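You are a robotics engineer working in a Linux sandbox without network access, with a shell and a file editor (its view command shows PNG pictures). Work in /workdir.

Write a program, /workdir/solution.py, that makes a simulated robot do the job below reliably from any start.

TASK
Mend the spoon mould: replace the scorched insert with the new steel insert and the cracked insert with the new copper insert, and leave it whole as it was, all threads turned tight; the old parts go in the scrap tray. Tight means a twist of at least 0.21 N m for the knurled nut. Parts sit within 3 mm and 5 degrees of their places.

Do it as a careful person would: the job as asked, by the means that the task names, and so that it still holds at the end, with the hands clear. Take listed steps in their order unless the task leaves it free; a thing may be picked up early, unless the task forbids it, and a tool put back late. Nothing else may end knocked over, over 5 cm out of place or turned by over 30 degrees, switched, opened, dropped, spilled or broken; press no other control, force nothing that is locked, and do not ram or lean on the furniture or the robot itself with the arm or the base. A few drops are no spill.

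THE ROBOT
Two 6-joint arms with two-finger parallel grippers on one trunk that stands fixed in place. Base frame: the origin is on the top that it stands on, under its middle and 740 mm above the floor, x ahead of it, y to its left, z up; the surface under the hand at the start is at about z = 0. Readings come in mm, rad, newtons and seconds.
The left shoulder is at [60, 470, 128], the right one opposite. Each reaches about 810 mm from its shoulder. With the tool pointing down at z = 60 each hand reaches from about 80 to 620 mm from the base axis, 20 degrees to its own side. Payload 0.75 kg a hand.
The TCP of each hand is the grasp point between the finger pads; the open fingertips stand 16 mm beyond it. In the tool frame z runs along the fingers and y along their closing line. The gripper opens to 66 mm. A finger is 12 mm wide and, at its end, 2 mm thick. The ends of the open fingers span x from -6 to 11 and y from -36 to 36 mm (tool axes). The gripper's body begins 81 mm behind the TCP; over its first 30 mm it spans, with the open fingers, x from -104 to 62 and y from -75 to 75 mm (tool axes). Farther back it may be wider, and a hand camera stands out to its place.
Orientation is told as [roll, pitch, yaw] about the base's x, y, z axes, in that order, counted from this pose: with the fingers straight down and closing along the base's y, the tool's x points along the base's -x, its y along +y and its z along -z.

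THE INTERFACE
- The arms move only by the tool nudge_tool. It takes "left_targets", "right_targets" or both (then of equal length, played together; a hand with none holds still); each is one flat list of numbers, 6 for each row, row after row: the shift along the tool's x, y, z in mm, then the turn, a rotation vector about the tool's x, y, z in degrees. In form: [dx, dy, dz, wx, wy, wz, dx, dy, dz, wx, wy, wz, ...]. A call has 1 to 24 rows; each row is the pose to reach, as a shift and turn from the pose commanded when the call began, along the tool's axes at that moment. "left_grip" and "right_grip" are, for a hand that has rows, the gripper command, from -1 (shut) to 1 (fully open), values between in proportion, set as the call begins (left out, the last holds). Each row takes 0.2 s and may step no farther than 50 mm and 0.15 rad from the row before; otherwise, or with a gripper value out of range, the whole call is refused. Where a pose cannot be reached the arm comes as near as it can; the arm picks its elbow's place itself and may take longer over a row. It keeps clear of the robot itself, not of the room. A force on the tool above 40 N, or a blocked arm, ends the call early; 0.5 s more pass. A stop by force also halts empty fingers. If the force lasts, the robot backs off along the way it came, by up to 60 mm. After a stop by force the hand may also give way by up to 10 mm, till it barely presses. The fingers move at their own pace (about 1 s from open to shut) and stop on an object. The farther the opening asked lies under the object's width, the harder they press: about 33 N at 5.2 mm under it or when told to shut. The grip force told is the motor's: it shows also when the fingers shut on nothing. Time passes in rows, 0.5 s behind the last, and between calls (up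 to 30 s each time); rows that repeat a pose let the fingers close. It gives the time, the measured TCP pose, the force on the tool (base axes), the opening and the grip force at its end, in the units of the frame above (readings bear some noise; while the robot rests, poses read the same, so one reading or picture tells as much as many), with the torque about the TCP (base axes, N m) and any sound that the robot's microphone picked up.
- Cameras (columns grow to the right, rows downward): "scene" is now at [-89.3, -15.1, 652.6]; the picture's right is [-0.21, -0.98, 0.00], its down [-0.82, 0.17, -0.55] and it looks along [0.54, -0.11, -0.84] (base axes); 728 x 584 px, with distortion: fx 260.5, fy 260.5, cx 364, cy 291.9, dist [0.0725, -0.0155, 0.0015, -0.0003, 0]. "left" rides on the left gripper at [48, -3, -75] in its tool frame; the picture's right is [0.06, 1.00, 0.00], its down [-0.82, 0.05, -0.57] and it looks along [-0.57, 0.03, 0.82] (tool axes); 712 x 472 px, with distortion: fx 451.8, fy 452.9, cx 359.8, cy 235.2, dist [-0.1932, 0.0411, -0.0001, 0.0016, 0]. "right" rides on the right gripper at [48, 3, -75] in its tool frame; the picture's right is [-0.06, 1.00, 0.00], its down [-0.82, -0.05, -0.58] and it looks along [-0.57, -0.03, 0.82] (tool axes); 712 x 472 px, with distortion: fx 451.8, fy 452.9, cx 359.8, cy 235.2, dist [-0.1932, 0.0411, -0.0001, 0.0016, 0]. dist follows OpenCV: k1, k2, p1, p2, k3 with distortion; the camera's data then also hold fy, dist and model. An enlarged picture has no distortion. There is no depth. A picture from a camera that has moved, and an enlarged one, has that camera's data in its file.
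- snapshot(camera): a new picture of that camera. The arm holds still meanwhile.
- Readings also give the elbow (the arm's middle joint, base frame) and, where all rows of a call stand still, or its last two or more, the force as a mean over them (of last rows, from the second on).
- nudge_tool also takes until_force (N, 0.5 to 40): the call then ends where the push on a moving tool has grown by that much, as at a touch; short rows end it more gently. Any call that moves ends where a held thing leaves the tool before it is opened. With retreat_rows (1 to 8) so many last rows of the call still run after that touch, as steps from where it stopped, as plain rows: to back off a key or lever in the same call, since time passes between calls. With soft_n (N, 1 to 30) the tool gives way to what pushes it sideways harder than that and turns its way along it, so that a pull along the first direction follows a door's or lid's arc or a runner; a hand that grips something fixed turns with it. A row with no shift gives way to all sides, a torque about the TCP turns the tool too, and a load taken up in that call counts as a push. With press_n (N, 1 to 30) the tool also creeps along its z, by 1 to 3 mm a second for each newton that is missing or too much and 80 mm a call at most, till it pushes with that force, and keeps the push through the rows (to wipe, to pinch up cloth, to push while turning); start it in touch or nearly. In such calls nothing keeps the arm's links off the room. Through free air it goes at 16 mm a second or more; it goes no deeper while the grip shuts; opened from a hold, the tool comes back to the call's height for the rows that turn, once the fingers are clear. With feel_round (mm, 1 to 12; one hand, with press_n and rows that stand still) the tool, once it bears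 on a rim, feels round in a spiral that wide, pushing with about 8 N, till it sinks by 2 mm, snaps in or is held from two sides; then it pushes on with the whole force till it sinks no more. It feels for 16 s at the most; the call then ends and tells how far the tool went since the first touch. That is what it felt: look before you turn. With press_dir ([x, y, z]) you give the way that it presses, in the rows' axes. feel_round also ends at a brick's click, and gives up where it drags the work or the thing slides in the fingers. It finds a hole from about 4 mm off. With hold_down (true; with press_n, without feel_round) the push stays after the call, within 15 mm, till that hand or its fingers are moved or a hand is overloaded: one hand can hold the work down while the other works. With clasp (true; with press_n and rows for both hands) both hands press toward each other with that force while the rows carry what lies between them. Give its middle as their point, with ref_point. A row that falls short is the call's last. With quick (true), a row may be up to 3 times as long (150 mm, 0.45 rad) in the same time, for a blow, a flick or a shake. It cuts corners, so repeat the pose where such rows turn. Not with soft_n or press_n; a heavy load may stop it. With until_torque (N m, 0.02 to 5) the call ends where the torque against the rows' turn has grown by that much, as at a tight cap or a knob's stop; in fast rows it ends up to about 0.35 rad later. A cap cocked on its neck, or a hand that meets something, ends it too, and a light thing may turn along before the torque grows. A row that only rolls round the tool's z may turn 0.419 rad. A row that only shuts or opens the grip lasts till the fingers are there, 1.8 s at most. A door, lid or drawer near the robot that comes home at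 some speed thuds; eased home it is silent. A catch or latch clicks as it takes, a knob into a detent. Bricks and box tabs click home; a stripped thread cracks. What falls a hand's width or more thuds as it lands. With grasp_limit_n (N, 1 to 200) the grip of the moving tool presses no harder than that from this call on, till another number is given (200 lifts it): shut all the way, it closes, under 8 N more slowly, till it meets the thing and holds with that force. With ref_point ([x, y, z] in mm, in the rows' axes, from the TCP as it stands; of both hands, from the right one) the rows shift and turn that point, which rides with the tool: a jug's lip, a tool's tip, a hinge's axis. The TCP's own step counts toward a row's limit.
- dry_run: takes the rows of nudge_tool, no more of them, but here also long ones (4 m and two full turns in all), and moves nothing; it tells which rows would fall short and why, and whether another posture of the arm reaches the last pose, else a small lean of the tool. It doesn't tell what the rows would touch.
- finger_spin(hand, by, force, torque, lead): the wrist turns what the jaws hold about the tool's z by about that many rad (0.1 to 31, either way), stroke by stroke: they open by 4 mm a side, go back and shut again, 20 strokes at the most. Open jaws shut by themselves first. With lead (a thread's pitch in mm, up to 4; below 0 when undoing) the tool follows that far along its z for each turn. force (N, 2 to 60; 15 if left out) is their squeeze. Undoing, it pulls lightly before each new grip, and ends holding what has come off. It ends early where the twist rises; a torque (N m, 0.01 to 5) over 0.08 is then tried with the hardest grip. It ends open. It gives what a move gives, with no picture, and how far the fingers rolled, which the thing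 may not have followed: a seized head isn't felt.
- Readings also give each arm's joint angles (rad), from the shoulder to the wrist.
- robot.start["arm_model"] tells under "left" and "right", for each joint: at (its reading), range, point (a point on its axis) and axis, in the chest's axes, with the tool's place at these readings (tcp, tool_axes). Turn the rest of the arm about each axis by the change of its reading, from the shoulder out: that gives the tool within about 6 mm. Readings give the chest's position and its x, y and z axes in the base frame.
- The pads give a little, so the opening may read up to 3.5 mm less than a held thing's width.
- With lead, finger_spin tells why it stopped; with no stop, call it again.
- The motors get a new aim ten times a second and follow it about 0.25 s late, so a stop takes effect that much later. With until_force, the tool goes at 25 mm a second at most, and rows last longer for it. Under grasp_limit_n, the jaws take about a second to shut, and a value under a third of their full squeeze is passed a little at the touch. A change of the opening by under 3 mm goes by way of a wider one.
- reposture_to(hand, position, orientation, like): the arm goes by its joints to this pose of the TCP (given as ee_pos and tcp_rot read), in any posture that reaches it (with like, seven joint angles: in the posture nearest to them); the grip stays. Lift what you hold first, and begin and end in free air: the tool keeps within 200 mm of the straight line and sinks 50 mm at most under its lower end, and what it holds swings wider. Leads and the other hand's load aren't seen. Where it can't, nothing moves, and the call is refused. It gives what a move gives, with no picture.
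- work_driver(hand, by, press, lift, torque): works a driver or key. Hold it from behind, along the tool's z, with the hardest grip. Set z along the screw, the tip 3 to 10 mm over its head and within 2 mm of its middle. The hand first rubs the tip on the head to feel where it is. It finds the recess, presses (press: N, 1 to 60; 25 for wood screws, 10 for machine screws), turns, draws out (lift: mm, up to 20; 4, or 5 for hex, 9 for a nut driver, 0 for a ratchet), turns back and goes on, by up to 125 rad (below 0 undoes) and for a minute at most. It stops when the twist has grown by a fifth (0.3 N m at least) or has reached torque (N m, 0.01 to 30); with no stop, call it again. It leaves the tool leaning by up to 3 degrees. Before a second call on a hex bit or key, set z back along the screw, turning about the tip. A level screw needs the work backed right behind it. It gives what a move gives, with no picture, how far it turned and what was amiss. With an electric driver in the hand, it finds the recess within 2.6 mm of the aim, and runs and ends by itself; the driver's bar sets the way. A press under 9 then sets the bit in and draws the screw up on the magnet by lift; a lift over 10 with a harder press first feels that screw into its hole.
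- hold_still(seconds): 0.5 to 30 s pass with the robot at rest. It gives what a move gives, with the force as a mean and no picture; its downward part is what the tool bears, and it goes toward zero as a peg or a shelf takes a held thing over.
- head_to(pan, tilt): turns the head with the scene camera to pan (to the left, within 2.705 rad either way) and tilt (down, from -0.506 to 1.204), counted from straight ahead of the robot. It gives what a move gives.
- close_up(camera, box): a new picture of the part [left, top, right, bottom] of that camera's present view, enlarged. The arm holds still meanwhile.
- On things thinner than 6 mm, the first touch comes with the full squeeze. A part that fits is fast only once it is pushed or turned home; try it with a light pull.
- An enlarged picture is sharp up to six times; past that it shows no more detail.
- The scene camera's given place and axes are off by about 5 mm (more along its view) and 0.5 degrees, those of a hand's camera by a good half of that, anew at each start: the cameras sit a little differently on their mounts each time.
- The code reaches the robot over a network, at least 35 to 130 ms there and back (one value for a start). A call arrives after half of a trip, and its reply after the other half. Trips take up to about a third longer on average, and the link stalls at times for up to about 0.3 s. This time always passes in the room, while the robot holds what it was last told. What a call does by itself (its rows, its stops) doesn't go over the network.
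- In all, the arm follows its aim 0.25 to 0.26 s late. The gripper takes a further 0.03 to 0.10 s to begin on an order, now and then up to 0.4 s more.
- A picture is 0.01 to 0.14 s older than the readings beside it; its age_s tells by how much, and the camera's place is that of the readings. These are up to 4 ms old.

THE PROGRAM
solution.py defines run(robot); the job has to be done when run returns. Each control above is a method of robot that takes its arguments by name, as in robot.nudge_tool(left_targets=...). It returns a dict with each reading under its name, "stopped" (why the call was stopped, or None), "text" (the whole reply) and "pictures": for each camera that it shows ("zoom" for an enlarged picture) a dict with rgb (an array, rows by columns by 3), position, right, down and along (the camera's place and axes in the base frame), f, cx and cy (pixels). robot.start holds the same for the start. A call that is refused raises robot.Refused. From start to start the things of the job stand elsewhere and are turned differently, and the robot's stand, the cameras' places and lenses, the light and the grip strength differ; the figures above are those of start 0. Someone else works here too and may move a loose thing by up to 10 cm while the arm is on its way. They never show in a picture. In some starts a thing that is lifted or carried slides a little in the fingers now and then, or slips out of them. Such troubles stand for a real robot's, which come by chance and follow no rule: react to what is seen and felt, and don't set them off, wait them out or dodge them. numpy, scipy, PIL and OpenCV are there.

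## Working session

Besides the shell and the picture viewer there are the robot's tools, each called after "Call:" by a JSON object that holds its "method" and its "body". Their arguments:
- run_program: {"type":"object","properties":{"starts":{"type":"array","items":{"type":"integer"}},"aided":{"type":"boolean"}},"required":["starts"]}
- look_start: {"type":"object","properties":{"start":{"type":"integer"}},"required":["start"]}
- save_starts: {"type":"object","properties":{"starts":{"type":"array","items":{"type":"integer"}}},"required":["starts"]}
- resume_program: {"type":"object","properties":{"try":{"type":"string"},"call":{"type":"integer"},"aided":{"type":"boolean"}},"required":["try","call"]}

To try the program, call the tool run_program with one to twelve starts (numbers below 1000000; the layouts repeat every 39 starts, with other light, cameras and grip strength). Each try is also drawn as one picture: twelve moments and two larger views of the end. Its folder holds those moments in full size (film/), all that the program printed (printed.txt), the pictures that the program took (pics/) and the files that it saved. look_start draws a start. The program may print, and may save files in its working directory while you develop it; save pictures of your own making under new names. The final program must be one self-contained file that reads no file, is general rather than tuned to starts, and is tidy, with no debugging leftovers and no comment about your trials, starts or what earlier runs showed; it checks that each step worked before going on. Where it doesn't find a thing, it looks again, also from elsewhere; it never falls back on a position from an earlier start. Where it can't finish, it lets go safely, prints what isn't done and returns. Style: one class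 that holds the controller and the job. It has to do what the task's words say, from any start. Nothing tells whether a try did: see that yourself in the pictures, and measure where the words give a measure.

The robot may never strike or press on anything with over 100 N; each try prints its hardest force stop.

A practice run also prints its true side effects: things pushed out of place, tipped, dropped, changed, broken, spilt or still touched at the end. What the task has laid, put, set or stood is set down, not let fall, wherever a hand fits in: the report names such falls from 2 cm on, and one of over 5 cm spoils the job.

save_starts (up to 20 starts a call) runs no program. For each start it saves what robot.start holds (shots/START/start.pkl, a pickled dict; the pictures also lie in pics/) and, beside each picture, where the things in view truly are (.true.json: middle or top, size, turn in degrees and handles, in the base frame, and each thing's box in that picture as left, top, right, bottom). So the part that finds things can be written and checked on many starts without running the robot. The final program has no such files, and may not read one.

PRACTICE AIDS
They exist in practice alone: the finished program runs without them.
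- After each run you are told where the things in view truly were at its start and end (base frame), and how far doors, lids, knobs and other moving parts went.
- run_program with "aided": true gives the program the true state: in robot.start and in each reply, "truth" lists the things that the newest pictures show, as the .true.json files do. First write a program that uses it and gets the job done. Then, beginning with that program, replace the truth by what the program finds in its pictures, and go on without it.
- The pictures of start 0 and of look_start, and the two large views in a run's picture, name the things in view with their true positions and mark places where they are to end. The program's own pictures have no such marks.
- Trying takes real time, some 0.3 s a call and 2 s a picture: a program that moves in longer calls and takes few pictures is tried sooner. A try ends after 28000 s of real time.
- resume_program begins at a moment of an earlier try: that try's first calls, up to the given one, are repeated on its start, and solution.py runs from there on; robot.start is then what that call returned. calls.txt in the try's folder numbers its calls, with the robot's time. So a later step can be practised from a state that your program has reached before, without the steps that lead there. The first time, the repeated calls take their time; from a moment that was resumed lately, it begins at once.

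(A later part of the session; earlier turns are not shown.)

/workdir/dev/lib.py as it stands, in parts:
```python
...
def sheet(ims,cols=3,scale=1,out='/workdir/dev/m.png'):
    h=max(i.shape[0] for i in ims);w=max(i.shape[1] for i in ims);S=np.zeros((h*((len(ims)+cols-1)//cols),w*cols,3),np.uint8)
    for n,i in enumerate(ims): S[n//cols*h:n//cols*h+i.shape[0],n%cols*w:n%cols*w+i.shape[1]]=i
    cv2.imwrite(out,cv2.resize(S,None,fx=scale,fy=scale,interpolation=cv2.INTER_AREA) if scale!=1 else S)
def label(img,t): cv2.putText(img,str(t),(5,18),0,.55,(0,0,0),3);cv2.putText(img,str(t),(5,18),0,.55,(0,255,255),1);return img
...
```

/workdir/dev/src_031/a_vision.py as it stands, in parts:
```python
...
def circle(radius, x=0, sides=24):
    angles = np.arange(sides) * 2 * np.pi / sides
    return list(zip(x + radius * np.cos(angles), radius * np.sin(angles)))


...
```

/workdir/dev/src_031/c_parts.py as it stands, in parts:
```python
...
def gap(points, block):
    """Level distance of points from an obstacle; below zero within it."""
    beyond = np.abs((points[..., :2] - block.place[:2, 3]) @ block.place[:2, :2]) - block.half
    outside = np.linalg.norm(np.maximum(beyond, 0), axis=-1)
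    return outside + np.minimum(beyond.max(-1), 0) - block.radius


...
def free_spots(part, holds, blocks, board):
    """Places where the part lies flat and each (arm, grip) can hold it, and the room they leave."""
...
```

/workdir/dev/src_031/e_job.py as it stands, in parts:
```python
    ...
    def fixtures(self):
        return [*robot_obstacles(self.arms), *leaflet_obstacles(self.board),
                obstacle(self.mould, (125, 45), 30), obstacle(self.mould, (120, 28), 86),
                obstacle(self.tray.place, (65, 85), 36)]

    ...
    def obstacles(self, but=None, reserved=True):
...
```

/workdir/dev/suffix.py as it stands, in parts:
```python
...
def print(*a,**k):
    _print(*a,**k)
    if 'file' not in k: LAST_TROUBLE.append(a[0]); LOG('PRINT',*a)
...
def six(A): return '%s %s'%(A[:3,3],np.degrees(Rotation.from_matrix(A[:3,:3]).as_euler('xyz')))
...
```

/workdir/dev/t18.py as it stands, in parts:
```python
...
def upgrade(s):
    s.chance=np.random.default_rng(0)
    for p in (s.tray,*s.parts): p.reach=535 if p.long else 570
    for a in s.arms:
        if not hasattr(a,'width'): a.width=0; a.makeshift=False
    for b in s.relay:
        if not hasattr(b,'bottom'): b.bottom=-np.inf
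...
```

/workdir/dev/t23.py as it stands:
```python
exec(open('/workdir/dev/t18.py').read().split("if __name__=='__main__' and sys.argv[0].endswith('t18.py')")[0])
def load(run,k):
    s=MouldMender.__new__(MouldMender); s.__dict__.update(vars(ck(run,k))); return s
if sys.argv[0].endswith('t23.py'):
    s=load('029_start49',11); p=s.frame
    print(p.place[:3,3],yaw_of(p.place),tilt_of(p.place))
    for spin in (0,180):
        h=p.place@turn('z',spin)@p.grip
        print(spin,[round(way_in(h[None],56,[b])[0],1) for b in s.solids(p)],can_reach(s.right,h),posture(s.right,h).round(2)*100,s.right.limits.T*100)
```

```bash
cd /workdir; cat dev/t25.py; cat dev/t21.py | head -50; for r in 82 95; do grep "PUT\|=====\|DROP\|SEARCH" runs/031_start$r/log.txt | head -24 | cut -c1-130; done
```

```text
exec(open('/workdir/dev/t23.py').read().split("if sys.argv[0].endswith('t23.py')")[0])
for run in runs('025')+runs('029'):
    s=load(run,1); upgrade(s); out=[]
    for p in (s.steel,s.copper):
        g=s.proper_grasp(p)
        if g: h=(p.place@g[1])[None]; out.append('%s%s r%.0f a%.0f'%(g[0].side[0],'' if np.allclose(g[1],p.grip) else "'",hand_room(g[0],h,p,s.obstacles(p,False))[0],way_in(h,p.width,s.solids(p))[0]))
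        else: out.append('NONE %s'%p.place[:2,3])
    s.park=lambda a:out.append('MOVE'); s.pick=lambda p:None
    t=time.time(); s.make_room()
    print(run[:3],run[9:],*out,'|',s.plate.spot[:2,3],s.frame.spot[:2,3],s.relay[0].place[:2,3] if s.relay else None,'%.0fs'%(time.time()-t),flush=True)
exec(open('/workdir/dev/t18.py').read().split("if __name__=='__main__' and sys.argv[0].endswith('t18.py')")[0])
def topview(blocks,spots,room):
    x,y=np.mgrid[560:-120:-2,420:-560:-2]; P=np.stack([x,y,0*x],-1).astype(float)
    im=np.full((*x.shape,3),235,np.uint8)
    for b in blocks: im[gap(P,b)<0]=(150,150,150) if b.top>0 else (200,200,200)
    for p,r in sorted(zip(spots,room),key=lambda t:t[1]): cv2.circle(im,(int((420-p[1,3])/2),int((560-p[0,3])/2)),2,(0,int(10*r),255-int(10*r)),-1)
    return im
ims=[]
for spec in sys.argv[1:]:
    run,k=spec.split(':'); c=[c for c in cases(run[:3]) if c.run==run and c.k==int(k)][0]
    s,part=off(c); s.place_part(part,pickle.load(open(f'/tmp/found_{c.run}_{c.k}.pkl','rb')))
    arm,grip,w=s.makeshift_grasp(part); st=righting(part,[grip],w)[0][0]
    for holds in ([(part.arm,part.grip)],[(arm,st@grip)],[(arm,st@grip),(part.arm,part.grip)]):
        B=s.obstacles(part,False); spots,room=free_spots(part,holds,B,s.board)
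        ok=np.array([all(can_reach(a,p@g) for a,g in holds) for p in spots[::3]],bool)
        print(spec,len(spots),ok.mean(),room[::3][ok].max(initial=0))
        ims.append(label(topview(B,spots[::3][ok],room[::3][ok]),spec+arm.side))
sheet(ims,3)
   0     0 p0 ===== 0 finding the things real 0
  15     9 p10  SEARCH scrap tray True pics 4 cpu 3 [287.7 -25.1   3.3] [  -1.3   -1.9 -179.1] t2 TRUE [289.1 -23.9   0. ] yaw 0 t
  18     9 p13  SEARCH steel insert True pics 3 cpu 3 [-240.8    8.4    1.1] [ -1.5   1.  -76.5] t2 TRUE [-237.9    9.1    0. ] ya
  21     9 p16  SEARCH copper insert True pics 3 cpu 4 [  60.3 -153.7   -2.5] [ 1.4 -5.  74.6] t5 TRUE [  60.2 -153.8   -6. ] yaw 
  26    36 p18 ===== 1 making room real 89
  49    66 p20  PUT copper insert left [ 140.   80.    0.] tilt 0 lean 0
  62    82 p22 ===== 2 taking off the left nut real 147
 114   178 p24  PUT left nut left [ 260.  150.    6.] tilt 0 lean 0
 126   192 p26 ===== 3 taking off the right nut real 361
 177   296 p28  PUT right nut right [ 210. -180.    6.] tilt 0 lean 1
 191   317 p30 ===== 4 taking off the sprue plate real 798
 220   346 p37  PUT sprue plate right [  20. -220.    0.] tilt 0 lean 0
 231   360 p39 ===== 5 taking off the retainer frame real 907
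 266   396 p47  PUT retainer frame right [ 120. -110.    0.] tilt 0 lean 0
 278   410 p49 ===== 6 telling the inserts apart real 1018
 281   417 p50 ===== 7 scrapping the scorched insert real 1029
 299   440 p53  PUT scorched insert right [ 218.8 -319.7   10. ] tilt 0 lean 0
 311   450 p55 ===== 8 fitting the steel insert real 1095
 328   476 p58  PUT steel insert left [ 250.  280.    0.] tilt 0 lean 0
 354   512 p63  PUT steel insert left [ 150.  280.    0.] tilt 0 lean 1
 378   537 p68  PUT steel insert left [  50.  270.    0.] tilt 0 lean 0
 390   549 p74  SEARCH steel insert True pics 4 cpu 25 [-291.7 -192.8   -4.7] [ -0.6   1.3 -95.4] t1 TRUE [-291.9 -191.    -6. ] y
 412   593 p84  PUT steel insert left [  50.  270.    0.] tilt 0 lean 0
 438   628 p89  PUT steel insert left [  40.  270.    0.] tilt 0 lean 0
   0     0 p0 ===== 0 finding the things real 0
  15     9 p10  SEARCH scrap tray True pics 4 cpu 3 [243.3 -58.4   0.6] [ -0.    0.2 165.9] t0 TRUE [244.8 -56.3   0. ] yaw -14 ti
  19     9 p14  SEARCH steel insert True pics 4 cpu 4 [-162.8   59.6    0.4] [ -0.1   0.6 -96.4] t1 TRUE [-162.3   59.     0. ] ya
  22     9 p17  SEARCH copper insert True pics 3 cpu 3 [-230.   175.4   -2.2] [   4.    -4.5 -147.6] t6 TRUE [-229.7  174.4   -6. 
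  27    36 p19 ===== 1 making room real 78
  27    36 p19 ===== 2 taking off the left nut real 84
  78   138 p21  PUT left nut left [ 130.   60.    0.] tilt 0 lean 0
  91   155 p23 ===== 3 taking off the right nut real 268
 149   273 p25  PUT right nut right [ 210. -170.    6.] tilt 0 lean 0
 163   295 p27 ===== 4 taking off the sprue plate real 636
 191   327 p34  PUT sprue plate right [  30. -210.    0.] tilt 0 lean 0
 203   343 p36 ===== 5 taking off the retainer frame real 762
 235   379 p44  PUT retainer frame right [ 130. -120.    0.] tilt 0 lean 0
 247   393 p46 ===== 6 telling the inserts apart real 885
 250   400 p47 ===== 7 scrapping the scorched insert real 899
 270   426 p50  PUT scorched insert right [ 245.6 -295.8   10. ] tilt 0 lean 0
 282   438 p52 ===== 8 fitting the steel insert real 979
 298   461 p55  PUT steel insert left [ 230.  170.    6.] tilt 0 lean 1
 299   467 p55 DROP steel insert [-216.8   21.2   29.3] [   0.2    0.3 -105.6] over 0 of 18
 312   478 p61  SEARCH steel insert True pics 4 cpu 31 [-217.2   20.5    0.5] [  -0.4    0.2 -106. ] t0 TRUE [-216.3   19.6    0. 
 333   530 p71  PUT steel insert left [ 110.  170.    0.] tilt 0 lean 1
 345   542 p77  SEARCH steel insert True pics 4 cpu 31 [-206.3   17.7   -0. ] [  -0.3   -0.  -106.2] t0 TRUE [-205.7   16.8    0. 
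 366   597 p87  PUT steel insert left [ 110.  160.    0.] tilt 0 lean 0
 391   634 p92  PUT steel insert left [  40.  160.    0.] tilt 0 lean 0
```

```bash
cd /workdir; cat dev/t23.py | head -30; cat > dev/t26.py <<'EOF'
exec(open('/workdir/dev/t23.py').read().split("if sys.argv[0].endswith('t23.py')")[0])
def topview(blocks,spots,room):
    x,y=np.mgrid[560:-120:-2,420:-560:-2]; P=np.stack([x,y,0*x],-1).astype(float)
    im=np.full((*x.shape,3),235,np.uint8)
    for b in blocks: im[gap(P,b)<0]=(150,150,150) if b.top>0 else (200,200,200)
    for p,r in sorted(zip(spots,room),key=lambda t:t[1]): cv2.circle(im,(int((420-p[1,3])/2),int((560-p[0,3])/2)),2,(0,int(10*r),255-int(10*r)),-1)
    return im
if sys.argv[0].endswith('t26.py'):
  ims=[]
  for spec in sys.argv[1:]:
    run,k=spec.split(':'); s=load(run,int(k)); upgrade(s)
    print(spec,'relay',s.relay and six(s.relay[0].place))
    for B in (s.obstacles(s.steel),s.fixtures()):
        spots,room=free_spots(s.steel,[(a,s.steel.grip) for a in s.arms],B,s.board)
        print(len(spots),room.max(initial=0))
        ims.append(label(topview(B+s.relay,spots,room),spec))
  sheet(ims,2)
EOF
python dev/t26.py 031_start82:8 031_start95:8 031_start95:2
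```

```text
exec(open('/workdir/dev/t18.py').read().split("if __name__=='__main__' and sys.argv[0].endswith('t18.py')")[0])
def load(run,k):
    s=MouldMender.__new__(MouldMender); s.__dict__.update(vars(ck(run,k))); return s
if sys.argv[0].endswith('t23.py'):
    s=load('029_start49',11); p=s.frame
    print(p.place[:3,3],yaw_of(p.place),tilt_of(p.place))
    for spin in (0,180):
        h=p.place@turn('z',spin)@p.grip
        print(spin,[round(way_in(h[None],56,[b])[0],1) for b in s.solids(p)],can_reach(s.right,h),posture(s.right,h).round(2)*100,s.right.limits.T*100)Traceback (most recent call last):
  File "/workdir/dev/t26.py", line 12, in <module>
    print(spec,'relay',s.relay and six(s.relay[0].place))
                                   ^^^
NameError: name 'six' is not defined
```

```bash
cd /workdir; sed -i 's/six(s.relay\[0\].place)/(s.relay[0].place[:2,3],yaw_of(s.relay[0].place))/' dev/t26.py; python dev/t26.py 031_start82:8 031_start95:8 031_start95:2; grep -n "def sheet" -A8 dev/*.py | head -14
```

```text
031_start82:8 relay (array([140.,  80.]), np.float64(-15.000000000000002))
0 0.0
1163 25.0
031_start95:8 relay (array([120., -80.]), np.float64(119.99999999999999))
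2 1.0650155216461314
504 25.0
031_start95:2 relay (array([120., -80.]), np.float64(119.99999999999999))
453 22.222236193402182
504 25.0
dev/lib.py:13:def sheet(ims,cols=3,scale=1,out='/workdir/dev/m.png'):
dev/lib.py-14-    h=max(i.shape[0] for i in ims);w=max(i.shape[1] for i in ims);S=np.zeros((h*((len(ims)+cols-1)//cols),w*cols,3),np.uint8)
dev/lib.py-15-    for n,i in enumerate(ims): S[n//cols*h:n//cols*h+i.shape[0],n%cols*w:n%cols*w+i.shape[1]]=i
dev/lib.py-16-    cv2.imwrite(out,cv2.resize(S,None,fx=scale,fy=scale,interpolation=cv2.INTER_AREA) if scale!=1 else S)
dev/lib.py-17-def label(img,t): cv2.putText(img,str(t),(5,18),0,.55,(0,0,0),3);cv2.putText(img,str(t),(5,18),0,.55,(0,255,255),1);return img
dev/lib.py-18-def truepose(t): return shift(*t['centre'][:2],t['centre'][2]-t['size'][2]/2)@turn('z',t['yaw'])
dev/lib.py-19-def err(a,b,sym=360): return np.r_[a[:3,3]-b[:3,3],(yaw_of(a)-yaw_of(b)+sym/2)%sym-sym/2]
dev/lib.py-20-def runs(prefix): return sorted((os.path.basename(r) for r in glob.glob(f'/workdir/runs/{prefix}_*')),key=lambda r:int(r.split('start')[1]))
dev/lib.py-21-def assembled(M): return [(BOLSTER,M),(FRAME,M@shift(z=29)),(PLATE,M@shift(z=45)),(NUT,M@shift(102,0,61)),(NUT,M@shift(-102,0,61))]
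```

View /workdir/dev/m.png

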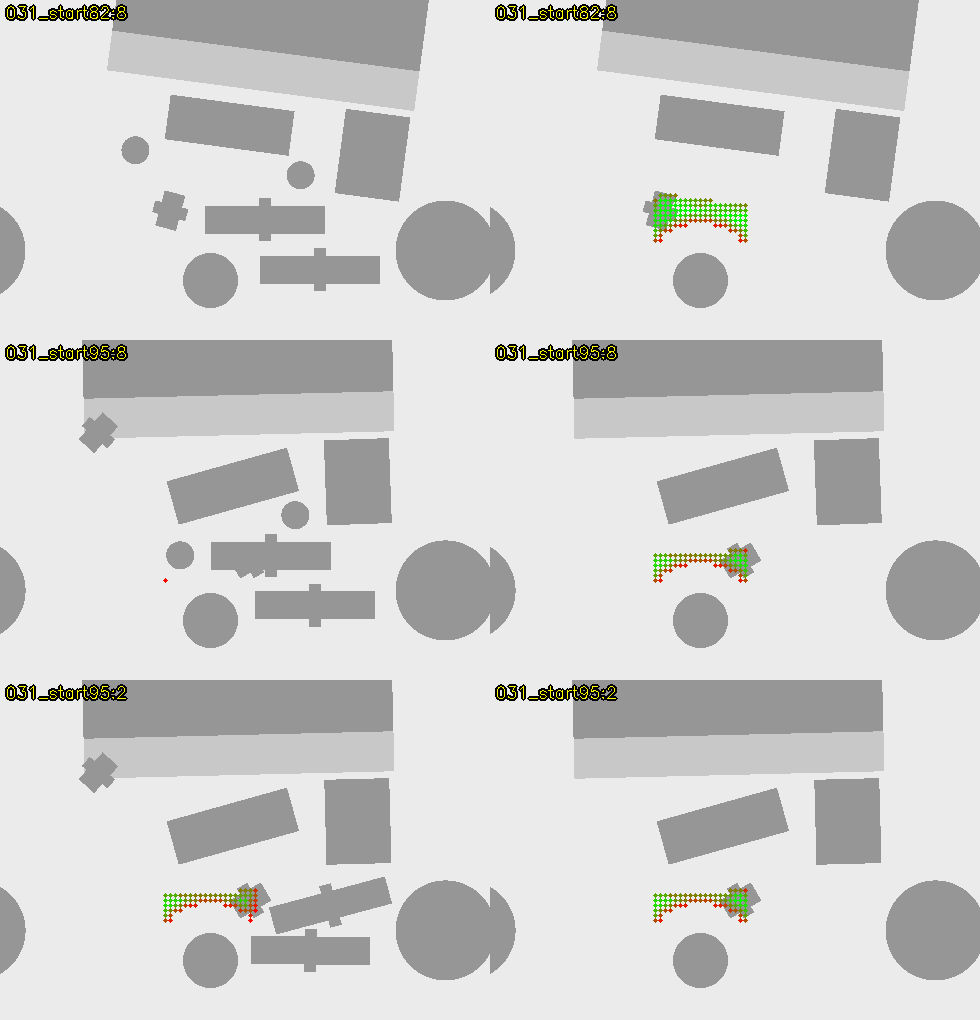

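```bash
cd /workdir; awk '/===== 10/{f=1} f' runs/031_start90/log.txt | grep -v "recognise\|feel\|lift\|find_mould\|RECOVER" | cut -c1-190 | sed -n '10,75p'
```

```text
 549   813 p114  PUT copper insert left [ 160.   40.    0.] tilt 0 lean 1
 550   820 p114  travel left [ 163.    40.1   50.9] miss [-0.1  0.5 -3.6]
 551   820 p115  grip ['0.72'] [-0.2 -0.1 -0.6] [-0.8 -0.6  0.1] w 33.5 at [ -94.  -139.7   22. ] [  0.3   1.1 -87.6] TRUE [ -96.1 -142.4   22. ] yaw -88 tilt 1
 562   829 p116  observe copper insert 0.63 [ -94.4 -140.    -6.2] [ -0.7  -0.2 -87.2] TRUE [ -96.1 -141.4   -6. ] yaw -88 tilt 0
 562   829 p116  TAKE copper insert right proper tilt 1 [-3.  0. 27.] [ 180.    0.    0.]
 564   836 p116  travel left [ 300.  440.  220.] miss [ 0.6  0.1  0.7]
 565   841 p116  travel right [ 146.8   38.6   86.9] miss [-0.6  0.6  8.3]
 566   841 p117  observe copper insert 0.73 [ -93.3 -142.    -8.1] [  0.    0.7 -87.1] TRUE [ -96.1 -141.4   -6. ] yaw -88 tilt 0
 568   843 p118  observe copper insert 0.67 [ -93.4 -142.4   -7.8] [  0.2   0.5 -87.1] TRUE [ -96.1 -141.4   -6. ] yaw -88 tilt 0
 569   845 p118  settle 1 [-1.8  0.3 -9.5] -> [-0.5  1.  -0.8] [ 0.2 -0.3  0.1] sag [ -1.8 -18.   -7.9   0.9   0.4  -1.5]
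 571   847 p118  settle 1 [-0.8 -0.   0.5] -> [ 0.3 -0.4  0.8] [ 0.  -0.4  0.2] sag [ -1.2 -19.4  -6.4  -0.1  -0.2  -2.4]
 583   856 p119  grip ['0.77'] [-0.6 -0.  -1.4] [ 0.5 -0.1 -0. ] w 33.5 at [ -92.8 -142.4    9.3] [  0.6  -0.4 -87.3] TRUE [ -96.1 -141.4   10. ] yaw -88 tilt 1
 584   861 p119 DROP copper insert [-10.6 -40.9 102.3] [  0.2  -0.  -33.1] over 17 of 29
 587   864 p119 PRINT While fitting the copper insert: dropped on purpose.
 591   871 p119  travel right [ 300. -440.  220.] miss [ 0.7 -0.4 -2.5]
 592   871 p120 MOVED sprue plate [142.0, -167.0, 13.0] -89.0 -> [133.0, -172.0, 13.0] -85.0 tilt 0
 597   871 p125  SEARCH copper insert True pics 4 cpu 13 [ -18.7 -130.7   17.2] [-178.3    1.8 -121.2] t178 TRUE [ -19.5 -128.8   -6. ] yaw 59 tilt 180
 604   871 p132  DRAG copper insert [ -18.7 -130.7   17.2] [-178.3    1.8 -121.2] TRUE [ -19.5 -128.8   -6. ] yaw 59 tilt 180
 605   893 p132  travel right [150.4 -36.6 108.7] miss [ 0.4  0.7 -1.4]
 606   893 p133  observe copper insert 0.91 [ -16.9 -129.    12.2] [ 179.9    4.5 -121.6] TRUE [ -19.5 -128.8   -6. ] yaw 59 tilt 180
 610   898 p133  settle 3 [-2.2 -0.1  0.6] -> [ 0.2 -0.9  0.3] [-0.2 -0.2  0.2] sag [ -0.5 -13.   -6.2   0.6  -5.7  -2.4]
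 622   916 p133  travel right [ 300. -440.  220.] miss [-0.3  0.5  1.6]
 623   916 p134 MOVED copper insert [172.0, -36.0, 11.0] -33.0 -> [175.0, -7.0, 11.0] -35.0 tilt 180
 626   916 p137  SEARCH copper insert True pics 4 cpu 10 [ -47.4 -129.3   18.1] [178.2  -1.6  57. ] t178 TRUE [ -48.6 -126.8   -6. ] yaw 57 tilt 180
 626   916 p137  TAKE copper insert right makeshift 42 lean 18 air 7.1 tilt 178 [ 7.4 -0.  -3.1] [   0.   20.  180.]
 627   931 p137  travel right [179.3 -11.6  89.6] miss [-0.9  0.2 -0.6]
 628   931 p138  observe copper insert 0.93 [ -45.4 -127.7   15.4] [ 178.8    2.8   56.7] TRUE [ -48.6 -126.8   -6. ] yaw 57 tilt 180
 630   934 p139  observe copper insert 0.92 [ -46.  -127.6   15.5] [ 178.     2.6   56.6] TRUE [ -48.6 -126.8   -6. ] yaw 57 tilt 180
 630   934 p139  settle 0 [-0.5  0.9 -3.3] -> [-0.5  0.9 -3.3] [-0.7  0.2 -0.2] sag [ -0.1 -13.2  -8.4   3.9  -0.9  -1.9]
 631   935 p139  settle 0 [-0.4  0.3  0.1] -> [-0.4  0.3  0.1] [-0.   0.3  0.1] sag [ -0.4 -12.4  -9.6   5.1   0.8  -2.7]
 647   948 p140  grip ['0.92'] [-1.6 -0.3 30.4] [ 179.8   21.1  179.9] w 41.7 at [ -46.1 -127.1   61.8] [ 178.1    1.8   56.9] TRUE [ -48.6 -125.8   41. ] yaw 57 tilt 180
 647   948 p140  PUT copper insert right [ 141.5   30.    36. ] tilt 90 lean 69
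 648   950 p140 DROP copper insert [ -45.4 -125.8  114.9] [ 178.2    1.8   57. ] over 0 of 53
 649   950 p140 SOUND ['heard: thud']
 651   954 p140 PRINT While fitting the copper insert: dropped on purpose.
 655   961 p140  travel right [ 300. -440.  220.] miss [ 1.  -1.6 -3.7]
 661   961 p146  SEARCH copper insert True pics 4 cpu 12 [ -45.3 -125.1   17.2] [ 179.9    0.1   56.5] t180 TRUE [ -46.7 -123.7   -6. ] yaw 56 tilt 180
 668   961 p153  TAKE copper insert right makeshift 42 lean 20 air 5.1 tilt 180 [ 7.4 -0.  -3.1] [   0.   20.  180.]
 669   982 p153  travel right [183.8 -16.7  88.4] miss [-2.   0.1  3.2]
 670   982 p154  observe copper insert 0.93 [ -44.  -124.6   15.6] [ 179.2    3.4   55.7] TRUE [ -46.7 -123.7   -6. ] yaw 56 tilt 180
 672   984 p155  observe copper insert 0.92 [ -44.5 -125.    15.7] [ 178.2    2.9   55.6] TRUE [ -46.7 -123.7   -6. ] yaw 56 tilt 180
 673   986 p155  settle 1 [-3.2  2.1 -3.8] -> [ 0.7  0.1 -0.1] [-0.6  0.1 -0.1] sag [ -1.2 -12.8  -5.6   5.8  -0.2  -2.3]
 677   990 p155  settle 3 [ 0.4  0.9  1. ] -> [-0.3  0.1  0.8] [-0.2 -0.4  0.2] sag [  0.3 -16.1  -7.3   2.3   0.9   0.8]
 692  1001 p156  grip ['0.93'] [-1.  -0.3 31.3] [ 179.9   21.4 -180. ] w 41.7 at [ -44.1 -125.    62.3] [ 178.3    1.9   55.9] TRUE [ -46.7 -123.7   41. ] yaw 56 tilt 180
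 692  1001 p156  PUT copper insert right [ 151.3   27.8   40.8] tilt 88 lean 72
 695  1015 p156  travel right [ 153.5   24.6   72.6] miss [ 0.1 -0.5 -7.6]
 696  1015 p157  grip ['0.90'] [-1.9  0.1 31.9] [-179.7   23.2  179.8] w 41.7 at [ -82.5 -150.2   67. ] [ 81.5 -69.6   0.5] TRUE [ -85.5 -159.1   24. ] yaw 1 tilt 87
 708  1035 p157  travel right [ 300. -440.  220.] miss [-2.4 10.2 -5.1]
 712  1035 p161  SEARCH copper insert True pics 4 cpu 12 [ -92.5 -169.    21.6] [ 162.8    1.5 -151.1] t163 TRUE [ -95.3 -165.4   -6. ] yaw -151 tilt 180
 712  1035 p161  TAKE copper insert left makeshift 42 lean 33 air 6.8 tilt 163 [-31.    0.   -1.6] [  0.  30.   0.]
 714  1054 p161  travel left [135.5  -9.   88.1] miss [-0.2  0.5  3.6]
 715  1054 p162  observe copper insert 0.90 [ -92.5 -162.    11.9] [ 164.8    0.4 -150.9] TRUE [ -95.3 -165.4   -6. ] yaw -151 tilt 180
 717  1057 p163  observe copper insert 0.95 [ -93.8 -162.4   11.1] [ 164.8    0.2 -150.6] TRUE [ -95.3 -165.4   -6. ] yaw -151 tilt 180
 720  1060 p163  settle 3 [-0.3  3.9 -4.9] -> [ 0.   0.2  0.4] [-0.1  0.3 -0. ] sag [ -1.5 -27.6   2.4  -1.7  -1.1  -0.9]
 726  1066 p163 PRINT While fitting the copper insert: the left hand has met something.
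 730  1076 p163  travel left [ 300.  440.  220.] miss [ 2.8 -0.6  1.4]
 740  1076 p173  TAKE copper insert left makeshift 42 lean 33 air 6.5 tilt 165 [-31.    0.   -1.6] [  0.  30.   0.]
 741  1085 p173  travel left [145.2  -8.3  87.1] miss [-1.2  1.3 15.7]
 742  1085 p174  observe copper insert 0.98 [ -93.4 -163.    10.8] [ 165.1    0.4 -150.6] TRUE [ -95.3 -165.4   -6. ] yaw -151 tilt 180
 744  1087 p175  observe copper insert 0.90 [ -93.5 -162.4    9.5] [ 165.3    0.2 -150.4] TRUE [ -95.3 -165.4   -6. ] yaw -151 tilt 180
 745  1089 p175  settle 1 [ 0.5  2.  -5.4] -> [ 0.3 -0.8  0. ] [ 0.3  0.4  0.3] sag [ -0.8 -23.3   0.2  -1.1   0.2   1.8]
 749  1093 p175 PRINT While fitting the copper insert: the left hand has met something.
 753  1103 p175  travel left [ 300.  440.  220.] miss [ 1.7 -0.6  4.2]
 763  1103 p185  TAKE copper insert left makeshift 42 lean 33 air 6.1 tilt 165 [-31.    0.   -1.6] [  0.  30.   0.]
 764  1112 p185  travel left [146.4  -7.8  86.7] miss [ 0.3 -0.9  9.1]
 765  1112 p186  observe copper insert 0.92 [ -92.6 -163.8   11.2] [ 165.2    1.1 -150.7] TRUE [ -95.3 -165.4   -6. ] yaw -151 tilt 180
```

```bash
cd /workdir; cat dev/show.py; ls runs/031_start90/pics | sed -n '1,6p'
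```

```text
"""show.py RUN cols scale pic[:k] ...  overlays of the fits made on those pictures"""
exec(open('/workdir/dev/lib.py').read())
run=sys.argv[1]; F=files(run); d=pickle.load(open(f'/workdir/runs/{run}/log.pkl','rb')); ims=[]
if not os.path.exists(f'/workdir/runs/{run}/ck_00_0.pkl'): F=F[1:]
for a in sys.argv[4:]:
    n=int(a); v=loadpic(F[n-1]); img=None; t=''
    fs=[f for f in d['fits'] if f['pic']==n][-3:]
    for f,col in zip(fs,((255,0,255),(0,255,255),(0,0,255))):
        v.pose=f['pose']; img=draw(v,[(globals()[s],f['motion']@p) for s,p in f['pieces']],[(globals()[s],p) for s,p in f['screens']],img,col); t+=' %.2f'%f['score']
    ims.append(label(img if img is not None else v.rgb[:,:,::-1].copy(),a+t))
sheet(ims,int(sys.argv[2]),float(sys.argv[3]))
000_left.json
000_left.png
000_right.json
000_right.png
000_scene.json
000_scene.png
```

```bash
cd /workdir; python dev/show.py 031_start90 2 0.8 161 162 163 157
```

```text
(no output)
```

View /workdir/dev/m.png

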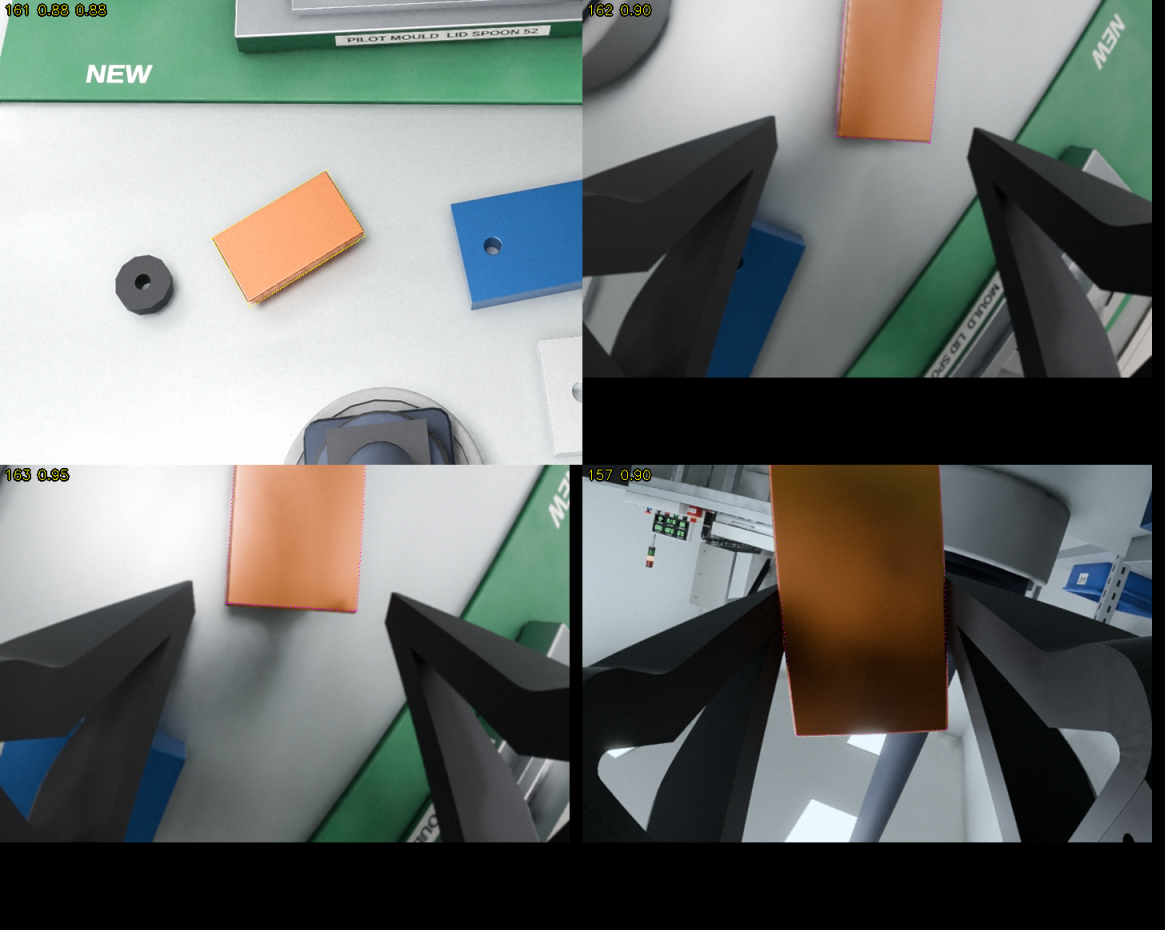

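```bash
cd /workdir; F='recognise\|find_mould\|RECOVER'; echo 78; grep -v "$F" runs/031_start78/log.txt | grep -B9 -A1 "STOPPED.*force\|PRINT.*stuck" | cut -c1-200; echo 84;  grep -v "$F" runs/031_start84/log.txt | grep -B5 -A3 "STOPPED.*force" | cut -c1-200; echo 86;  grep -v "$F" runs/031_start86/log.txt | grep -B6 -A1 "STOPPED.*force" | cut -c1-200; echo 89; grep -v "$F" runs/031_start89/log.txt | grep -B7 -A1 "PRINT.*stuck" | cut -c1-200
```

```text
78
 386   570 p76  travel left [ 300.  440.  220.] miss [-0.4  0.6  2.1]
 388   578 p76  travel right [ 79.9  77.7  87.5] miss [ 3.3  1.   5.8]
 389   578 p77  observe steel insert 0.67 [-279.5 -176.4   -5.6] [  0.8   0.2 -54.2] TRUE [-278.4 -179.4   -6. ] yaw -55 tilt 0
 391   581 p78  observe steel insert 0.68 [-279.6 -175.9   -4.8] [  0.4  -0.1 -54.1] TRUE [-278.4 -179.4   -6. ] yaw -55 tilt 0
 392   582 p78  settle 1 [ 3.8 -0.1 -4.6] -> [ 1.4 -0.6 -0.5] [-1.2  0.4  0.4] sag [  2.4 -16.5 -10.4  -0.8   3.6   3.7]
 395   585 p78  settle 2 [-0.4  1.6  0.9] -> [ 0.1 -0.4  0.4] [-0.2 -0.1 -0.1] sag [  2.5 -14.5 -21.8  -1.7   6.9   4.6]
 405   594 p78  feel True plan [  5.5  11.   16.5] got [  0.2   7.3  15.6] F [-10 -11  -6]
 405   594 p78  lift True 9 19.39070485533887 [  0.1   1.6  17.2] sag [  2.8 -41.8 -23.3  -0.8   1.2   6.7]
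 406   594 p79  grip ['0.77'] [ 0.7 -0.  -2.2] [ 0.2  0.2  0.1] w 33.8 at [-281.7 -175.8   12.4] [ -0.5   0.6 -54.6] TRUE [-280.3 -179.    10. ] yaw -56 tilt 1
 407   594 p79 STOPPED stopped in row 16 (right hand): the force on the tool passed its limit at 40 N (the readings are from after the stop); the commanded pose is now the measured one
 407   598 p79 PRINT While fitting the steel insert: the right arm was stopped in row 16 (right hand): the force on the tool passed its limit at 40 N (the readings are from after the stop); the comman
 410   600 p79  feel False plan [ 0.8] got [ 18.9] F [-10]
 410   600 p79  lift False 2 95 [-0.3  8.5 31.9] sag [  0.9 -33.9   8.9  -0.1  -3.7  -6. ]
 413   603 p79 PRINT While fitting the steel insert: the steel insert is stuck.
 418   612 p79  travel right [ 300. -440.  220.] miss [ 2.8  0.   2.8]
84
 446   650 p120  settle 0 [-0.1  0.3 -0.2] -> [-0.1  0.3 -0.2] [ 0.1 -0.1  0.4] sag [ -3.6 -16.4  -8.1   1.3   0.8  -5.5]
 462   663 p120  feel True plan [  5.8  11.5  17.3  23.   28.8  34.5  40.3  46.1  51.8  57.6  63.3  69.1] got [  5.4  10.8  16.1  22.2  28.1  34.   39.9  45.9  51.8  57.1  62.6  68.5] F [-13 -13 -13 -
 462   663 p120  lift True 15 77.53048324305729 [ 0.9 -0.6 72.9] sag [ -3.5 -29.8  -7.3  -2.8  -3.3  -2.7]
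 463   663 p121  grip ['0.93'] [-13.7  -0.3  21.8] [-178.8  -49.5   -1.3] w 41.8 at [  42.1   67.4  107.9] [ 178.9   29.6   89.2] TRUE [ 41.  63.  71.] yaw -90 tilt 150
 463   663 p121  PUT scorched insert right [ 139.8   47.5   31.8] tilt 61 lean 69
 464   663 p121 STOPPED stopped in row 24 (right hand): the force on the tool passed its limit at 40 N (the readings are from after the stop); the commanded pose is now the measured one
 464   670 p121 PRINT While scrapping the scorched insert: the right arm was stopped in row 24 (right hand): the force on the tool passed its limit at 40 N (the readings are from after the stop); the 
 472   676 p121  feel True plan [  5.5  10.9  16.4  21.8  27.3  32.8] got [  5.4  10.4  16.9  21.7  30.2  33.7] F [-10 -11 -11 -11 -10 -12]
 472   676 p121  lift True 7 99.3736191381128 [ 1.7 -1.  38.4] sag [ -0.3 -26.5  -1.6  -1.3  -1.7  -0.1]
86
 934  1337 p223  roll -2.92 q 2.909 w 39.5 0.1 z 90.7 T -0.01 
 935  1338 p223  settle 1 [-0.9 -1.2  0.3] -> [ 0.8 -0.3 -0.1] [ 0.1  0.  -0. ] sag [  0.3 -20.3   0.6  -3.   -5.2   2.9]
 937  1345 p223  roll 2.92 q -2.912 w 28.6 18.8 z 90.5 T 0.11 
 939  1350 p223  roll -2.92 q 2.915 w 39.5 0.1 z 91.2 T 0.01 
 940  1350 p223  settle 1 [-0.7  1.1 -1.3] -> [-0.2 -0.4  1. ] [-0.   0.3  0.1] sag [  0.3 -21.    0.5  -2.4  -5.1   3.2]
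 942  1356 p223  roll 2.92 q -2.910 w 27.2 15.5 z 87.3 T 0.11 
 944  1358 p223 STOPPED stopped in row 16 (left hand): the force on the tool passed its limit at 42 N (the readings are from after the stop); the commanded pose is now the measured one
 944  1362 p223  roll -2.92 q 2.414 w 57.1 0.0 z 85.1 T 0.03 stopped in row 16 (left hand): the force on the tool passed its limit at 42 N (the readings are from after the stop); the commanded pose is
89
 165   292 p34  travel left [ 282.6 -140.5  118.6] miss [-0.3 -0.7  3.6]
 166   292 p35  observe right nut 0.89 [ 86.6   0.8  74.7] [-89.3   1.7 105.8] TRUE [77.6 -2.6 55. ] yaw 105 tilt 90
 168   295 p36  observe right nut 0.88 [ 86.6   0.9  74.6] [-89.3   1.7 105.6] TRUE [77.6 -2.6 55. ] yaw 105 tilt 90
 169   296 p36  settle 1 [ 0.2 -4.6 -1. ] -> [-1.3  0.2  0.3] [ 0.2 -0.1  0.1] sag [ -0.1 -14.9  -4.4   5.7  -2.3  -3. ]
 172   299 p36  settle 2 [ 1.8 -1.9  2.1] -> [ 0.  -0.1  0. ] [-0.5  0.   0.3] sag [  0.3 -14.4  -9.6   1.4  -2.3   1.4]
 179   306 p36  feel False plan [  5.8  11.6  17.4  23.2] got [ 1.8  5.7  6.6  9. ] F [-4 -5 -6 -7]
 179   306 p36  lift False 6 113.98403102017353 [  0.5   0.1  10.8] sag [  0.5 -23.   -2.9   4.5 -10.8  -3.5]
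 182   309 p36 PRINT While taking off the right nut: the right nut is stuck.
 187   318 p36  travel left [ 300.  440.  220.] miss [ 0.8  0.1 -4.1]
```

```bash
cd /workdir; cat dev/t11.py; python dev/t11.py 031_start86 932 948 | cut -c1-230; grep -A12 "STOPPED.*force" runs/031_start86/log.txt | cut -c1-180 | tail -10
```

```text
exec(open('/workdir/dev/lib.py').read())
run=sys.argv[1]; a,b=int(sys.argv[2]),int(sys.argv[3])
L=pickle.load(open(f'/workdir/runs/{run}/log.pkl','rb'))['log']
np.set_printoptions(precision=3)
for i in range(a,b+1):
    n,k,r=L[i-1]
    if n!='nudge_tool': print(i,n); continue
    side='left' if 'left_targets' in k else 'right'
    t=np.array(k[side+'_targets']).reshape(-1,6)
    print(i,side,len(t),t[-1].round(1),'pos',r[side+'_ee_pos'],'q',r[side+'_joint angles'],'F',r[side+'_wrist_force'],'T',r[side+'_ft_torque'][2],'w',r[side+'_width'],r['stopped'] or '')
932 left 16 [  0.    0.    1.2   0.   -0.  -26.3] pos [287.7, 28.0, 89.7] q [1.112, 0.536, 0.0, 1.257, -0.042, 1.347, -2.852] F [1.1, -4.2, 3.7] T 0.05 w 28.6 
933 left 1 [0. 0. 0. 0. 0. 0.] pos [287.6, 28.4, 89.8] q [1.112, 0.536, 0.0, 1.257, -0.042, 1.351, -2.852] F [-3.6, 7.5, -2.8] T -0.04 w 39.5 
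934 left 16 [ 0.   0.   0.  -0.   0.  25.8] pos [288.0, 28.4, 88.9] q [1.112, 0.536, 0.0, 1.258, -0.044, 1.347, 2.967] F [-1.1, 2.2, -0.5] T -0.01 w 39.5 
935 left 2 [ 2.8  0.8 -2.5 -0.2  0.7  0.1] pos [286.3, 27.6, 89.3] q [1.112, 0.536, 0.0, 1.258, -0.033, 1.346, 2.967] F [-3.4, 6.6, -1.3] T -0.01 w 39.5 
936 left 1 [0. 0. 0. 0. 0. 0.] pos [288.3, 27.9, 89.7] q [1.108, 0.538, 0.0, 1.257, -0.035, 1.346, 2.967] F [-3.2, 6.2, -0.4] T 0.01 w 28.8 
937 left 16 [  0.    0.    1.2   0.   -0.  -26.1] pos [288.2, 27.4, 88.6] q [1.108, 0.538, 0.0, 1.258, -0.037, 1.342, -2.854] F [2.0, -1.2, 1.8] T 0.11 w 28.6 
938 left 1 [0. 0. 0. 0. 0. 0.] pos [288.2, 27.2, 88.7] q [1.11, 0.538, 0.0, 1.258, -0.037, 1.342, -2.855] F [0.2, 1.0, 1.6] T 0.02 w 39.5 
939 left 16 [ 0.   0.   0.  -0.   0.  25.8] pos [287.8, 26.1, 89.3] q [1.11, 0.538, 0.0, 1.255, -0.037, 1.34, 2.972] F [-1.2, 3.0, -1.3] T 0.01 w 39.5 
940 left 2 [-4.8  0.2  5.9  0.1 -1.  -0.1] pos [287.3, 27.6, 87.0] q [1.112, 0.538, 0.0, 1.264, -0.038, 1.339, 2.974] F [3.9, -7.6, 4.7] T 0.0 w 39.5 
941 left 1 [0. 0. 0. 0. 0. 0.] pos [288.1, 28.2, 87.0] q [1.11, 0.538, 0.0, 1.264, -0.04, 1.337, 2.974] F [6.0, -11.2, 9.6] T -0.02 w 27.7 
942 left 16 [  0.   -0.    1.2   0.    0.  -25.7] pos [287.8, 28.0, 85.4] q [1.11, 0.538, 0.0, 1.269, -0.04, 1.33, -2.848] F [5.0, -10.3, 6.2] T 0.11 w 27.2 
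943 left 1 [0. 0. 0. 0. 0. 0.] pos [287.7, 28.2, 85.5] q [1.11, 0.538, 0.0, 1.269, -0.04, 1.332, -2.85] F [-3.7, 6.3, -3.0] T -0.03 w 40.0 
944 left 16 [ 0.  0.  0. -0. -0. 26.] pos [285.1, 42.8, 83.3] q [1.108, 0.527, 0.0, 1.295, -0.052, 1.372, 2.475] F [-2.3, 4.9, 0.0] T 0.03 w 57.1 stopped in row 16 (left hand): the force on the tool passed its limit at 42 N (the r
945 left 1 [-12.5   3.9   0.5  -0.9  -2.6  -0.5] pos [284.1, 48.7, 83.9] q [1.108, 0.527, 0.0, 1.295, -0.063, 1.398, 2.477] F [3.7, -9.8, 3.0] T -0.09 w 44.0 
946 left 1 [0. 0. 0. 0. 0. 0.] pos [282.8, 49.6, 84.0] q [1.11, 0.527, 0.0, 1.297, -0.063, 1.405, 2.475] F [5.3, -13.1, 5.5] T -0.01 w 55.7 
947 left 6 [ -8.1   3.4 -53.4  -0.   -1.3   0.2] pos [279.6, 58.3, 122.3] q [1.114, 0.506, 0.0, 1.206, -0.077, 1.571, 2.475] F [-0.4, 2.2, -6.8] T -0.04 w 56.0 
948 reposture_to
 944  1362 p223 RECOVER ['While running the left nut down: the wrist was stopped.']
 949  1370 p223  travel left [ 300.  440.  220.] miss [ 1.4 -1.  -0.8]
 951  1370 p225  find_mould ['0.76'] [-0.   0.1  0. ] [ 0.   0.  -0.1]
 952  1370 p226   recognise scrap tray 226 0.81 376 [235.2 -38.    0.6] [  1.   -0.3 146.3]
 953  1370 p227   recognise scorched insert 227 0.78 183 [216.6 -63.7   4.7] [ -0.3   0.2 -34.5]
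 954  1370 p228   recognise cracked insert 228 0.77 196 [253.7 -12.4   4.5] [ -0.5   0.  -34.2]
 955  1376 p228  travel left [ 286.1   42.8  148.8] miss [ 1.1 -0.   0.5]
 956  1376 p229  sight left ['0.73'] fix [-1.2  0.   0.9] [ 0.2 -1.   0.1]
 956  1376 p229  observe left nut 0.72 [-102.1   -0.6   65. ] [   0.    0. -180.] TRUE [-102.4    1.1   63. ] yaw -85 tilt 0
 958  1380 p230  sight left ['0.71'] fix [-0.5 -0.5 -0.5] [ 0.1 -0.1 -0.1]
```

```bash
cd /workdir; cat dev/t22.py; python dev/t11.py 031_start84 463 465 | cut -c1-200;  python dev/t11.py 031_start78 405 410 | cut -c1-200; python dev/t11.py 031_start89 174 179 | cut -c1-200
```

```text
exec(open('/workdir/dev/lib.py').read())
rows=[]
for run in runs('025')+runs('029')+runs('027')+runs('023'):
    L=pickle.load(open(f'/workdir/runs/{run}/log.pkl','rb'))['log']
    for i,(n,k,r) in enumerate(L):
        if n!='nudge_tool': continue
        side='left' if 'left_targets' in k else 'right'
        q=r[side+'_joint angles']; F=np.array(r[side+'_wrist_force']); w=r[side+'_width']; p=r[side+'_ee_pos']
        rows.append((q[3],np.linalg.norm(F[:2]),52<w<58 and r[side+'_grasp_force']>10,'limit' in (r['stopped'] or ''),np.hypot(p[0]-60,abs(p[1]-470*(1 if side=='left' else -1))),p[2]))
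        if rows[-1][3] and not rows[-2][3] and run!='029_start44': print(run,i+1,side,p,q[3],w,F)
R=np.array(rows,float)
for heavy in (0,1):
    for lo,hi in zip([0,.7,.75,.8,.9,1,1.1,1.2,1.4,1.7],[.7,.75,.8,.9,1,1.1,1.2,1.4,1.7,3]):
        m=(R[:,2]==heavy)&(R[:,0]>=lo)&(R[:,0]<hi)
        if m.any(): print(heavy,lo,hi,m.sum(),np.percentile(R[m,1],[50,90,99,100]),'stops',R[m,3].sum(),'dist',np.percentile(R[m,4],[0,50,100]))
463 snapshot
464 right 24 [-169.9 -233.   -89.     7.5  -89.    13.9] pos [159.4, 50.6, 122.1] q [1.028, 0.853, 0.0, 1.054, 1.196, 1.716, -1.936] F [-8.7, -14.0, -3.4] T -0.27 w 41.8 stopped in row 24 (right hand)
465 right 1 [-14.5  -1.   -6.9   0.9   0.8  -2. ] pos [160.9, 50.8, 122.6] q [1.025, 0.853, 0.0, 1.054, 1.196, 1.714, -1.941] F [-1.3, -1.9, -8.5] T 0.13 w 41.8 
405 right 1 [-0.5  0.4 -5.6 -0.3 -0.2 -0.3] pos [79.6, 117.4, 42.2] q [1.543, 0.939, 0.0, 0.684, -0.014, 1.464, 0.728] F [0.5, 25.2, -6.0] T 0.02 w 33.8 
406 snapshot
407 right 23 [ -14.6 -266.7  -98.8    3.4   -0.7  -49.7] pos [139.6, 137.5, 100.8] q [1.447, 0.757, 0.0, 0.862, -0.019, 1.197, 0.539] F [-2.0, -15.8, -7.6] T 0.03 w 33.8 stopped in row 16 (right hand)
408 right 1 [-12.7   8.7 -31.   -1.9  -3.1   0.3] pos [139.2, 141.3, 107.1] q [1.449, 0.757, 0.0, 0.846, -0.021, 1.197, 0.552] F [1.1, 4.8, -10.0] T 0.04 w 33.8 
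409 right 1 [-3.3  1.8 -9.6 -0.5 -0.8  0. ] pos [139.3, 143.2, 120.2] q [1.449, 0.745, 0.0, 0.831, -0.021, 1.201, 0.552] F [0.6, 6.4, -9.6] T 0.03 w 33.8 
410 right 1 [-1.7 -1.1 14.   1.3  2.9  1.7] pos [138.8, 149.8, 139.1] q [1.447, 0.789, 0.0, 0.686, -0.007, 1.302, 0.564] F [-4.0, -26.2, -9.9] T 0.03 w 33.8 
174 left 1 [-6.8 -1.2 -5.5 -0.2 -0.5  0.3] pos [298.7, -188.1, 97.2] q [1.134, 0.845, 0.0, 0.915, 0.548, 0.637, -0.534] F [-1.1, 3.2, -0.6] T -0.16 w 26.9 
175 left 1 [-2.3 -0.4 -1.8 -0.  -0.2  0.1] pos [298.9, -188.2, 98.7] q [1.134, 0.845, 0.0, 0.909, 0.545, 0.642, -0.531] F [-7.4, 14.0, -2.0] T 0.13 w 26.9 
176 left 1 [-5.8 -1.7 -4.5  0.2 -0.1  0.1] pos [298.8, -187.8, 100.5] q [1.134, 0.843, 0.0, 0.902, 0.534, 0.653, -0.517] F [-2.6, 8.5, -3.7] T -0.03 w 26.9 
177 left 1 [-4.2  1.3 -4.4 -0.1 -0.  -0.1] pos [299.1, -188.6, 104.4] q [1.134, 0.843, 0.0, 0.888, 0.527, 0.665, -0.511] F [-5.1, 9.3, -4.9] T 0.12 w 26.9 
178 left 1 [-4.3 -3.3 -3.2  0.2  0.   0.2] pos [299.0, -188.0, 105.3] q [1.134, 0.843, 0.0, 0.883, 0.517, 0.674, -0.496] F [-2.4, 5.7, -5.6] T 0.13 w 26.9 
179 left 1 [-4.3 -1.1 -3.8  0.1 -0.   0.1] pos [299.0, -187.9, 107.7] q [1.134, 0.843, 0.0, 0.874, 0.506, 0.686, -0.483] F [-1.9, 5.2, -7.2] T 0.08 w 26.9 
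```

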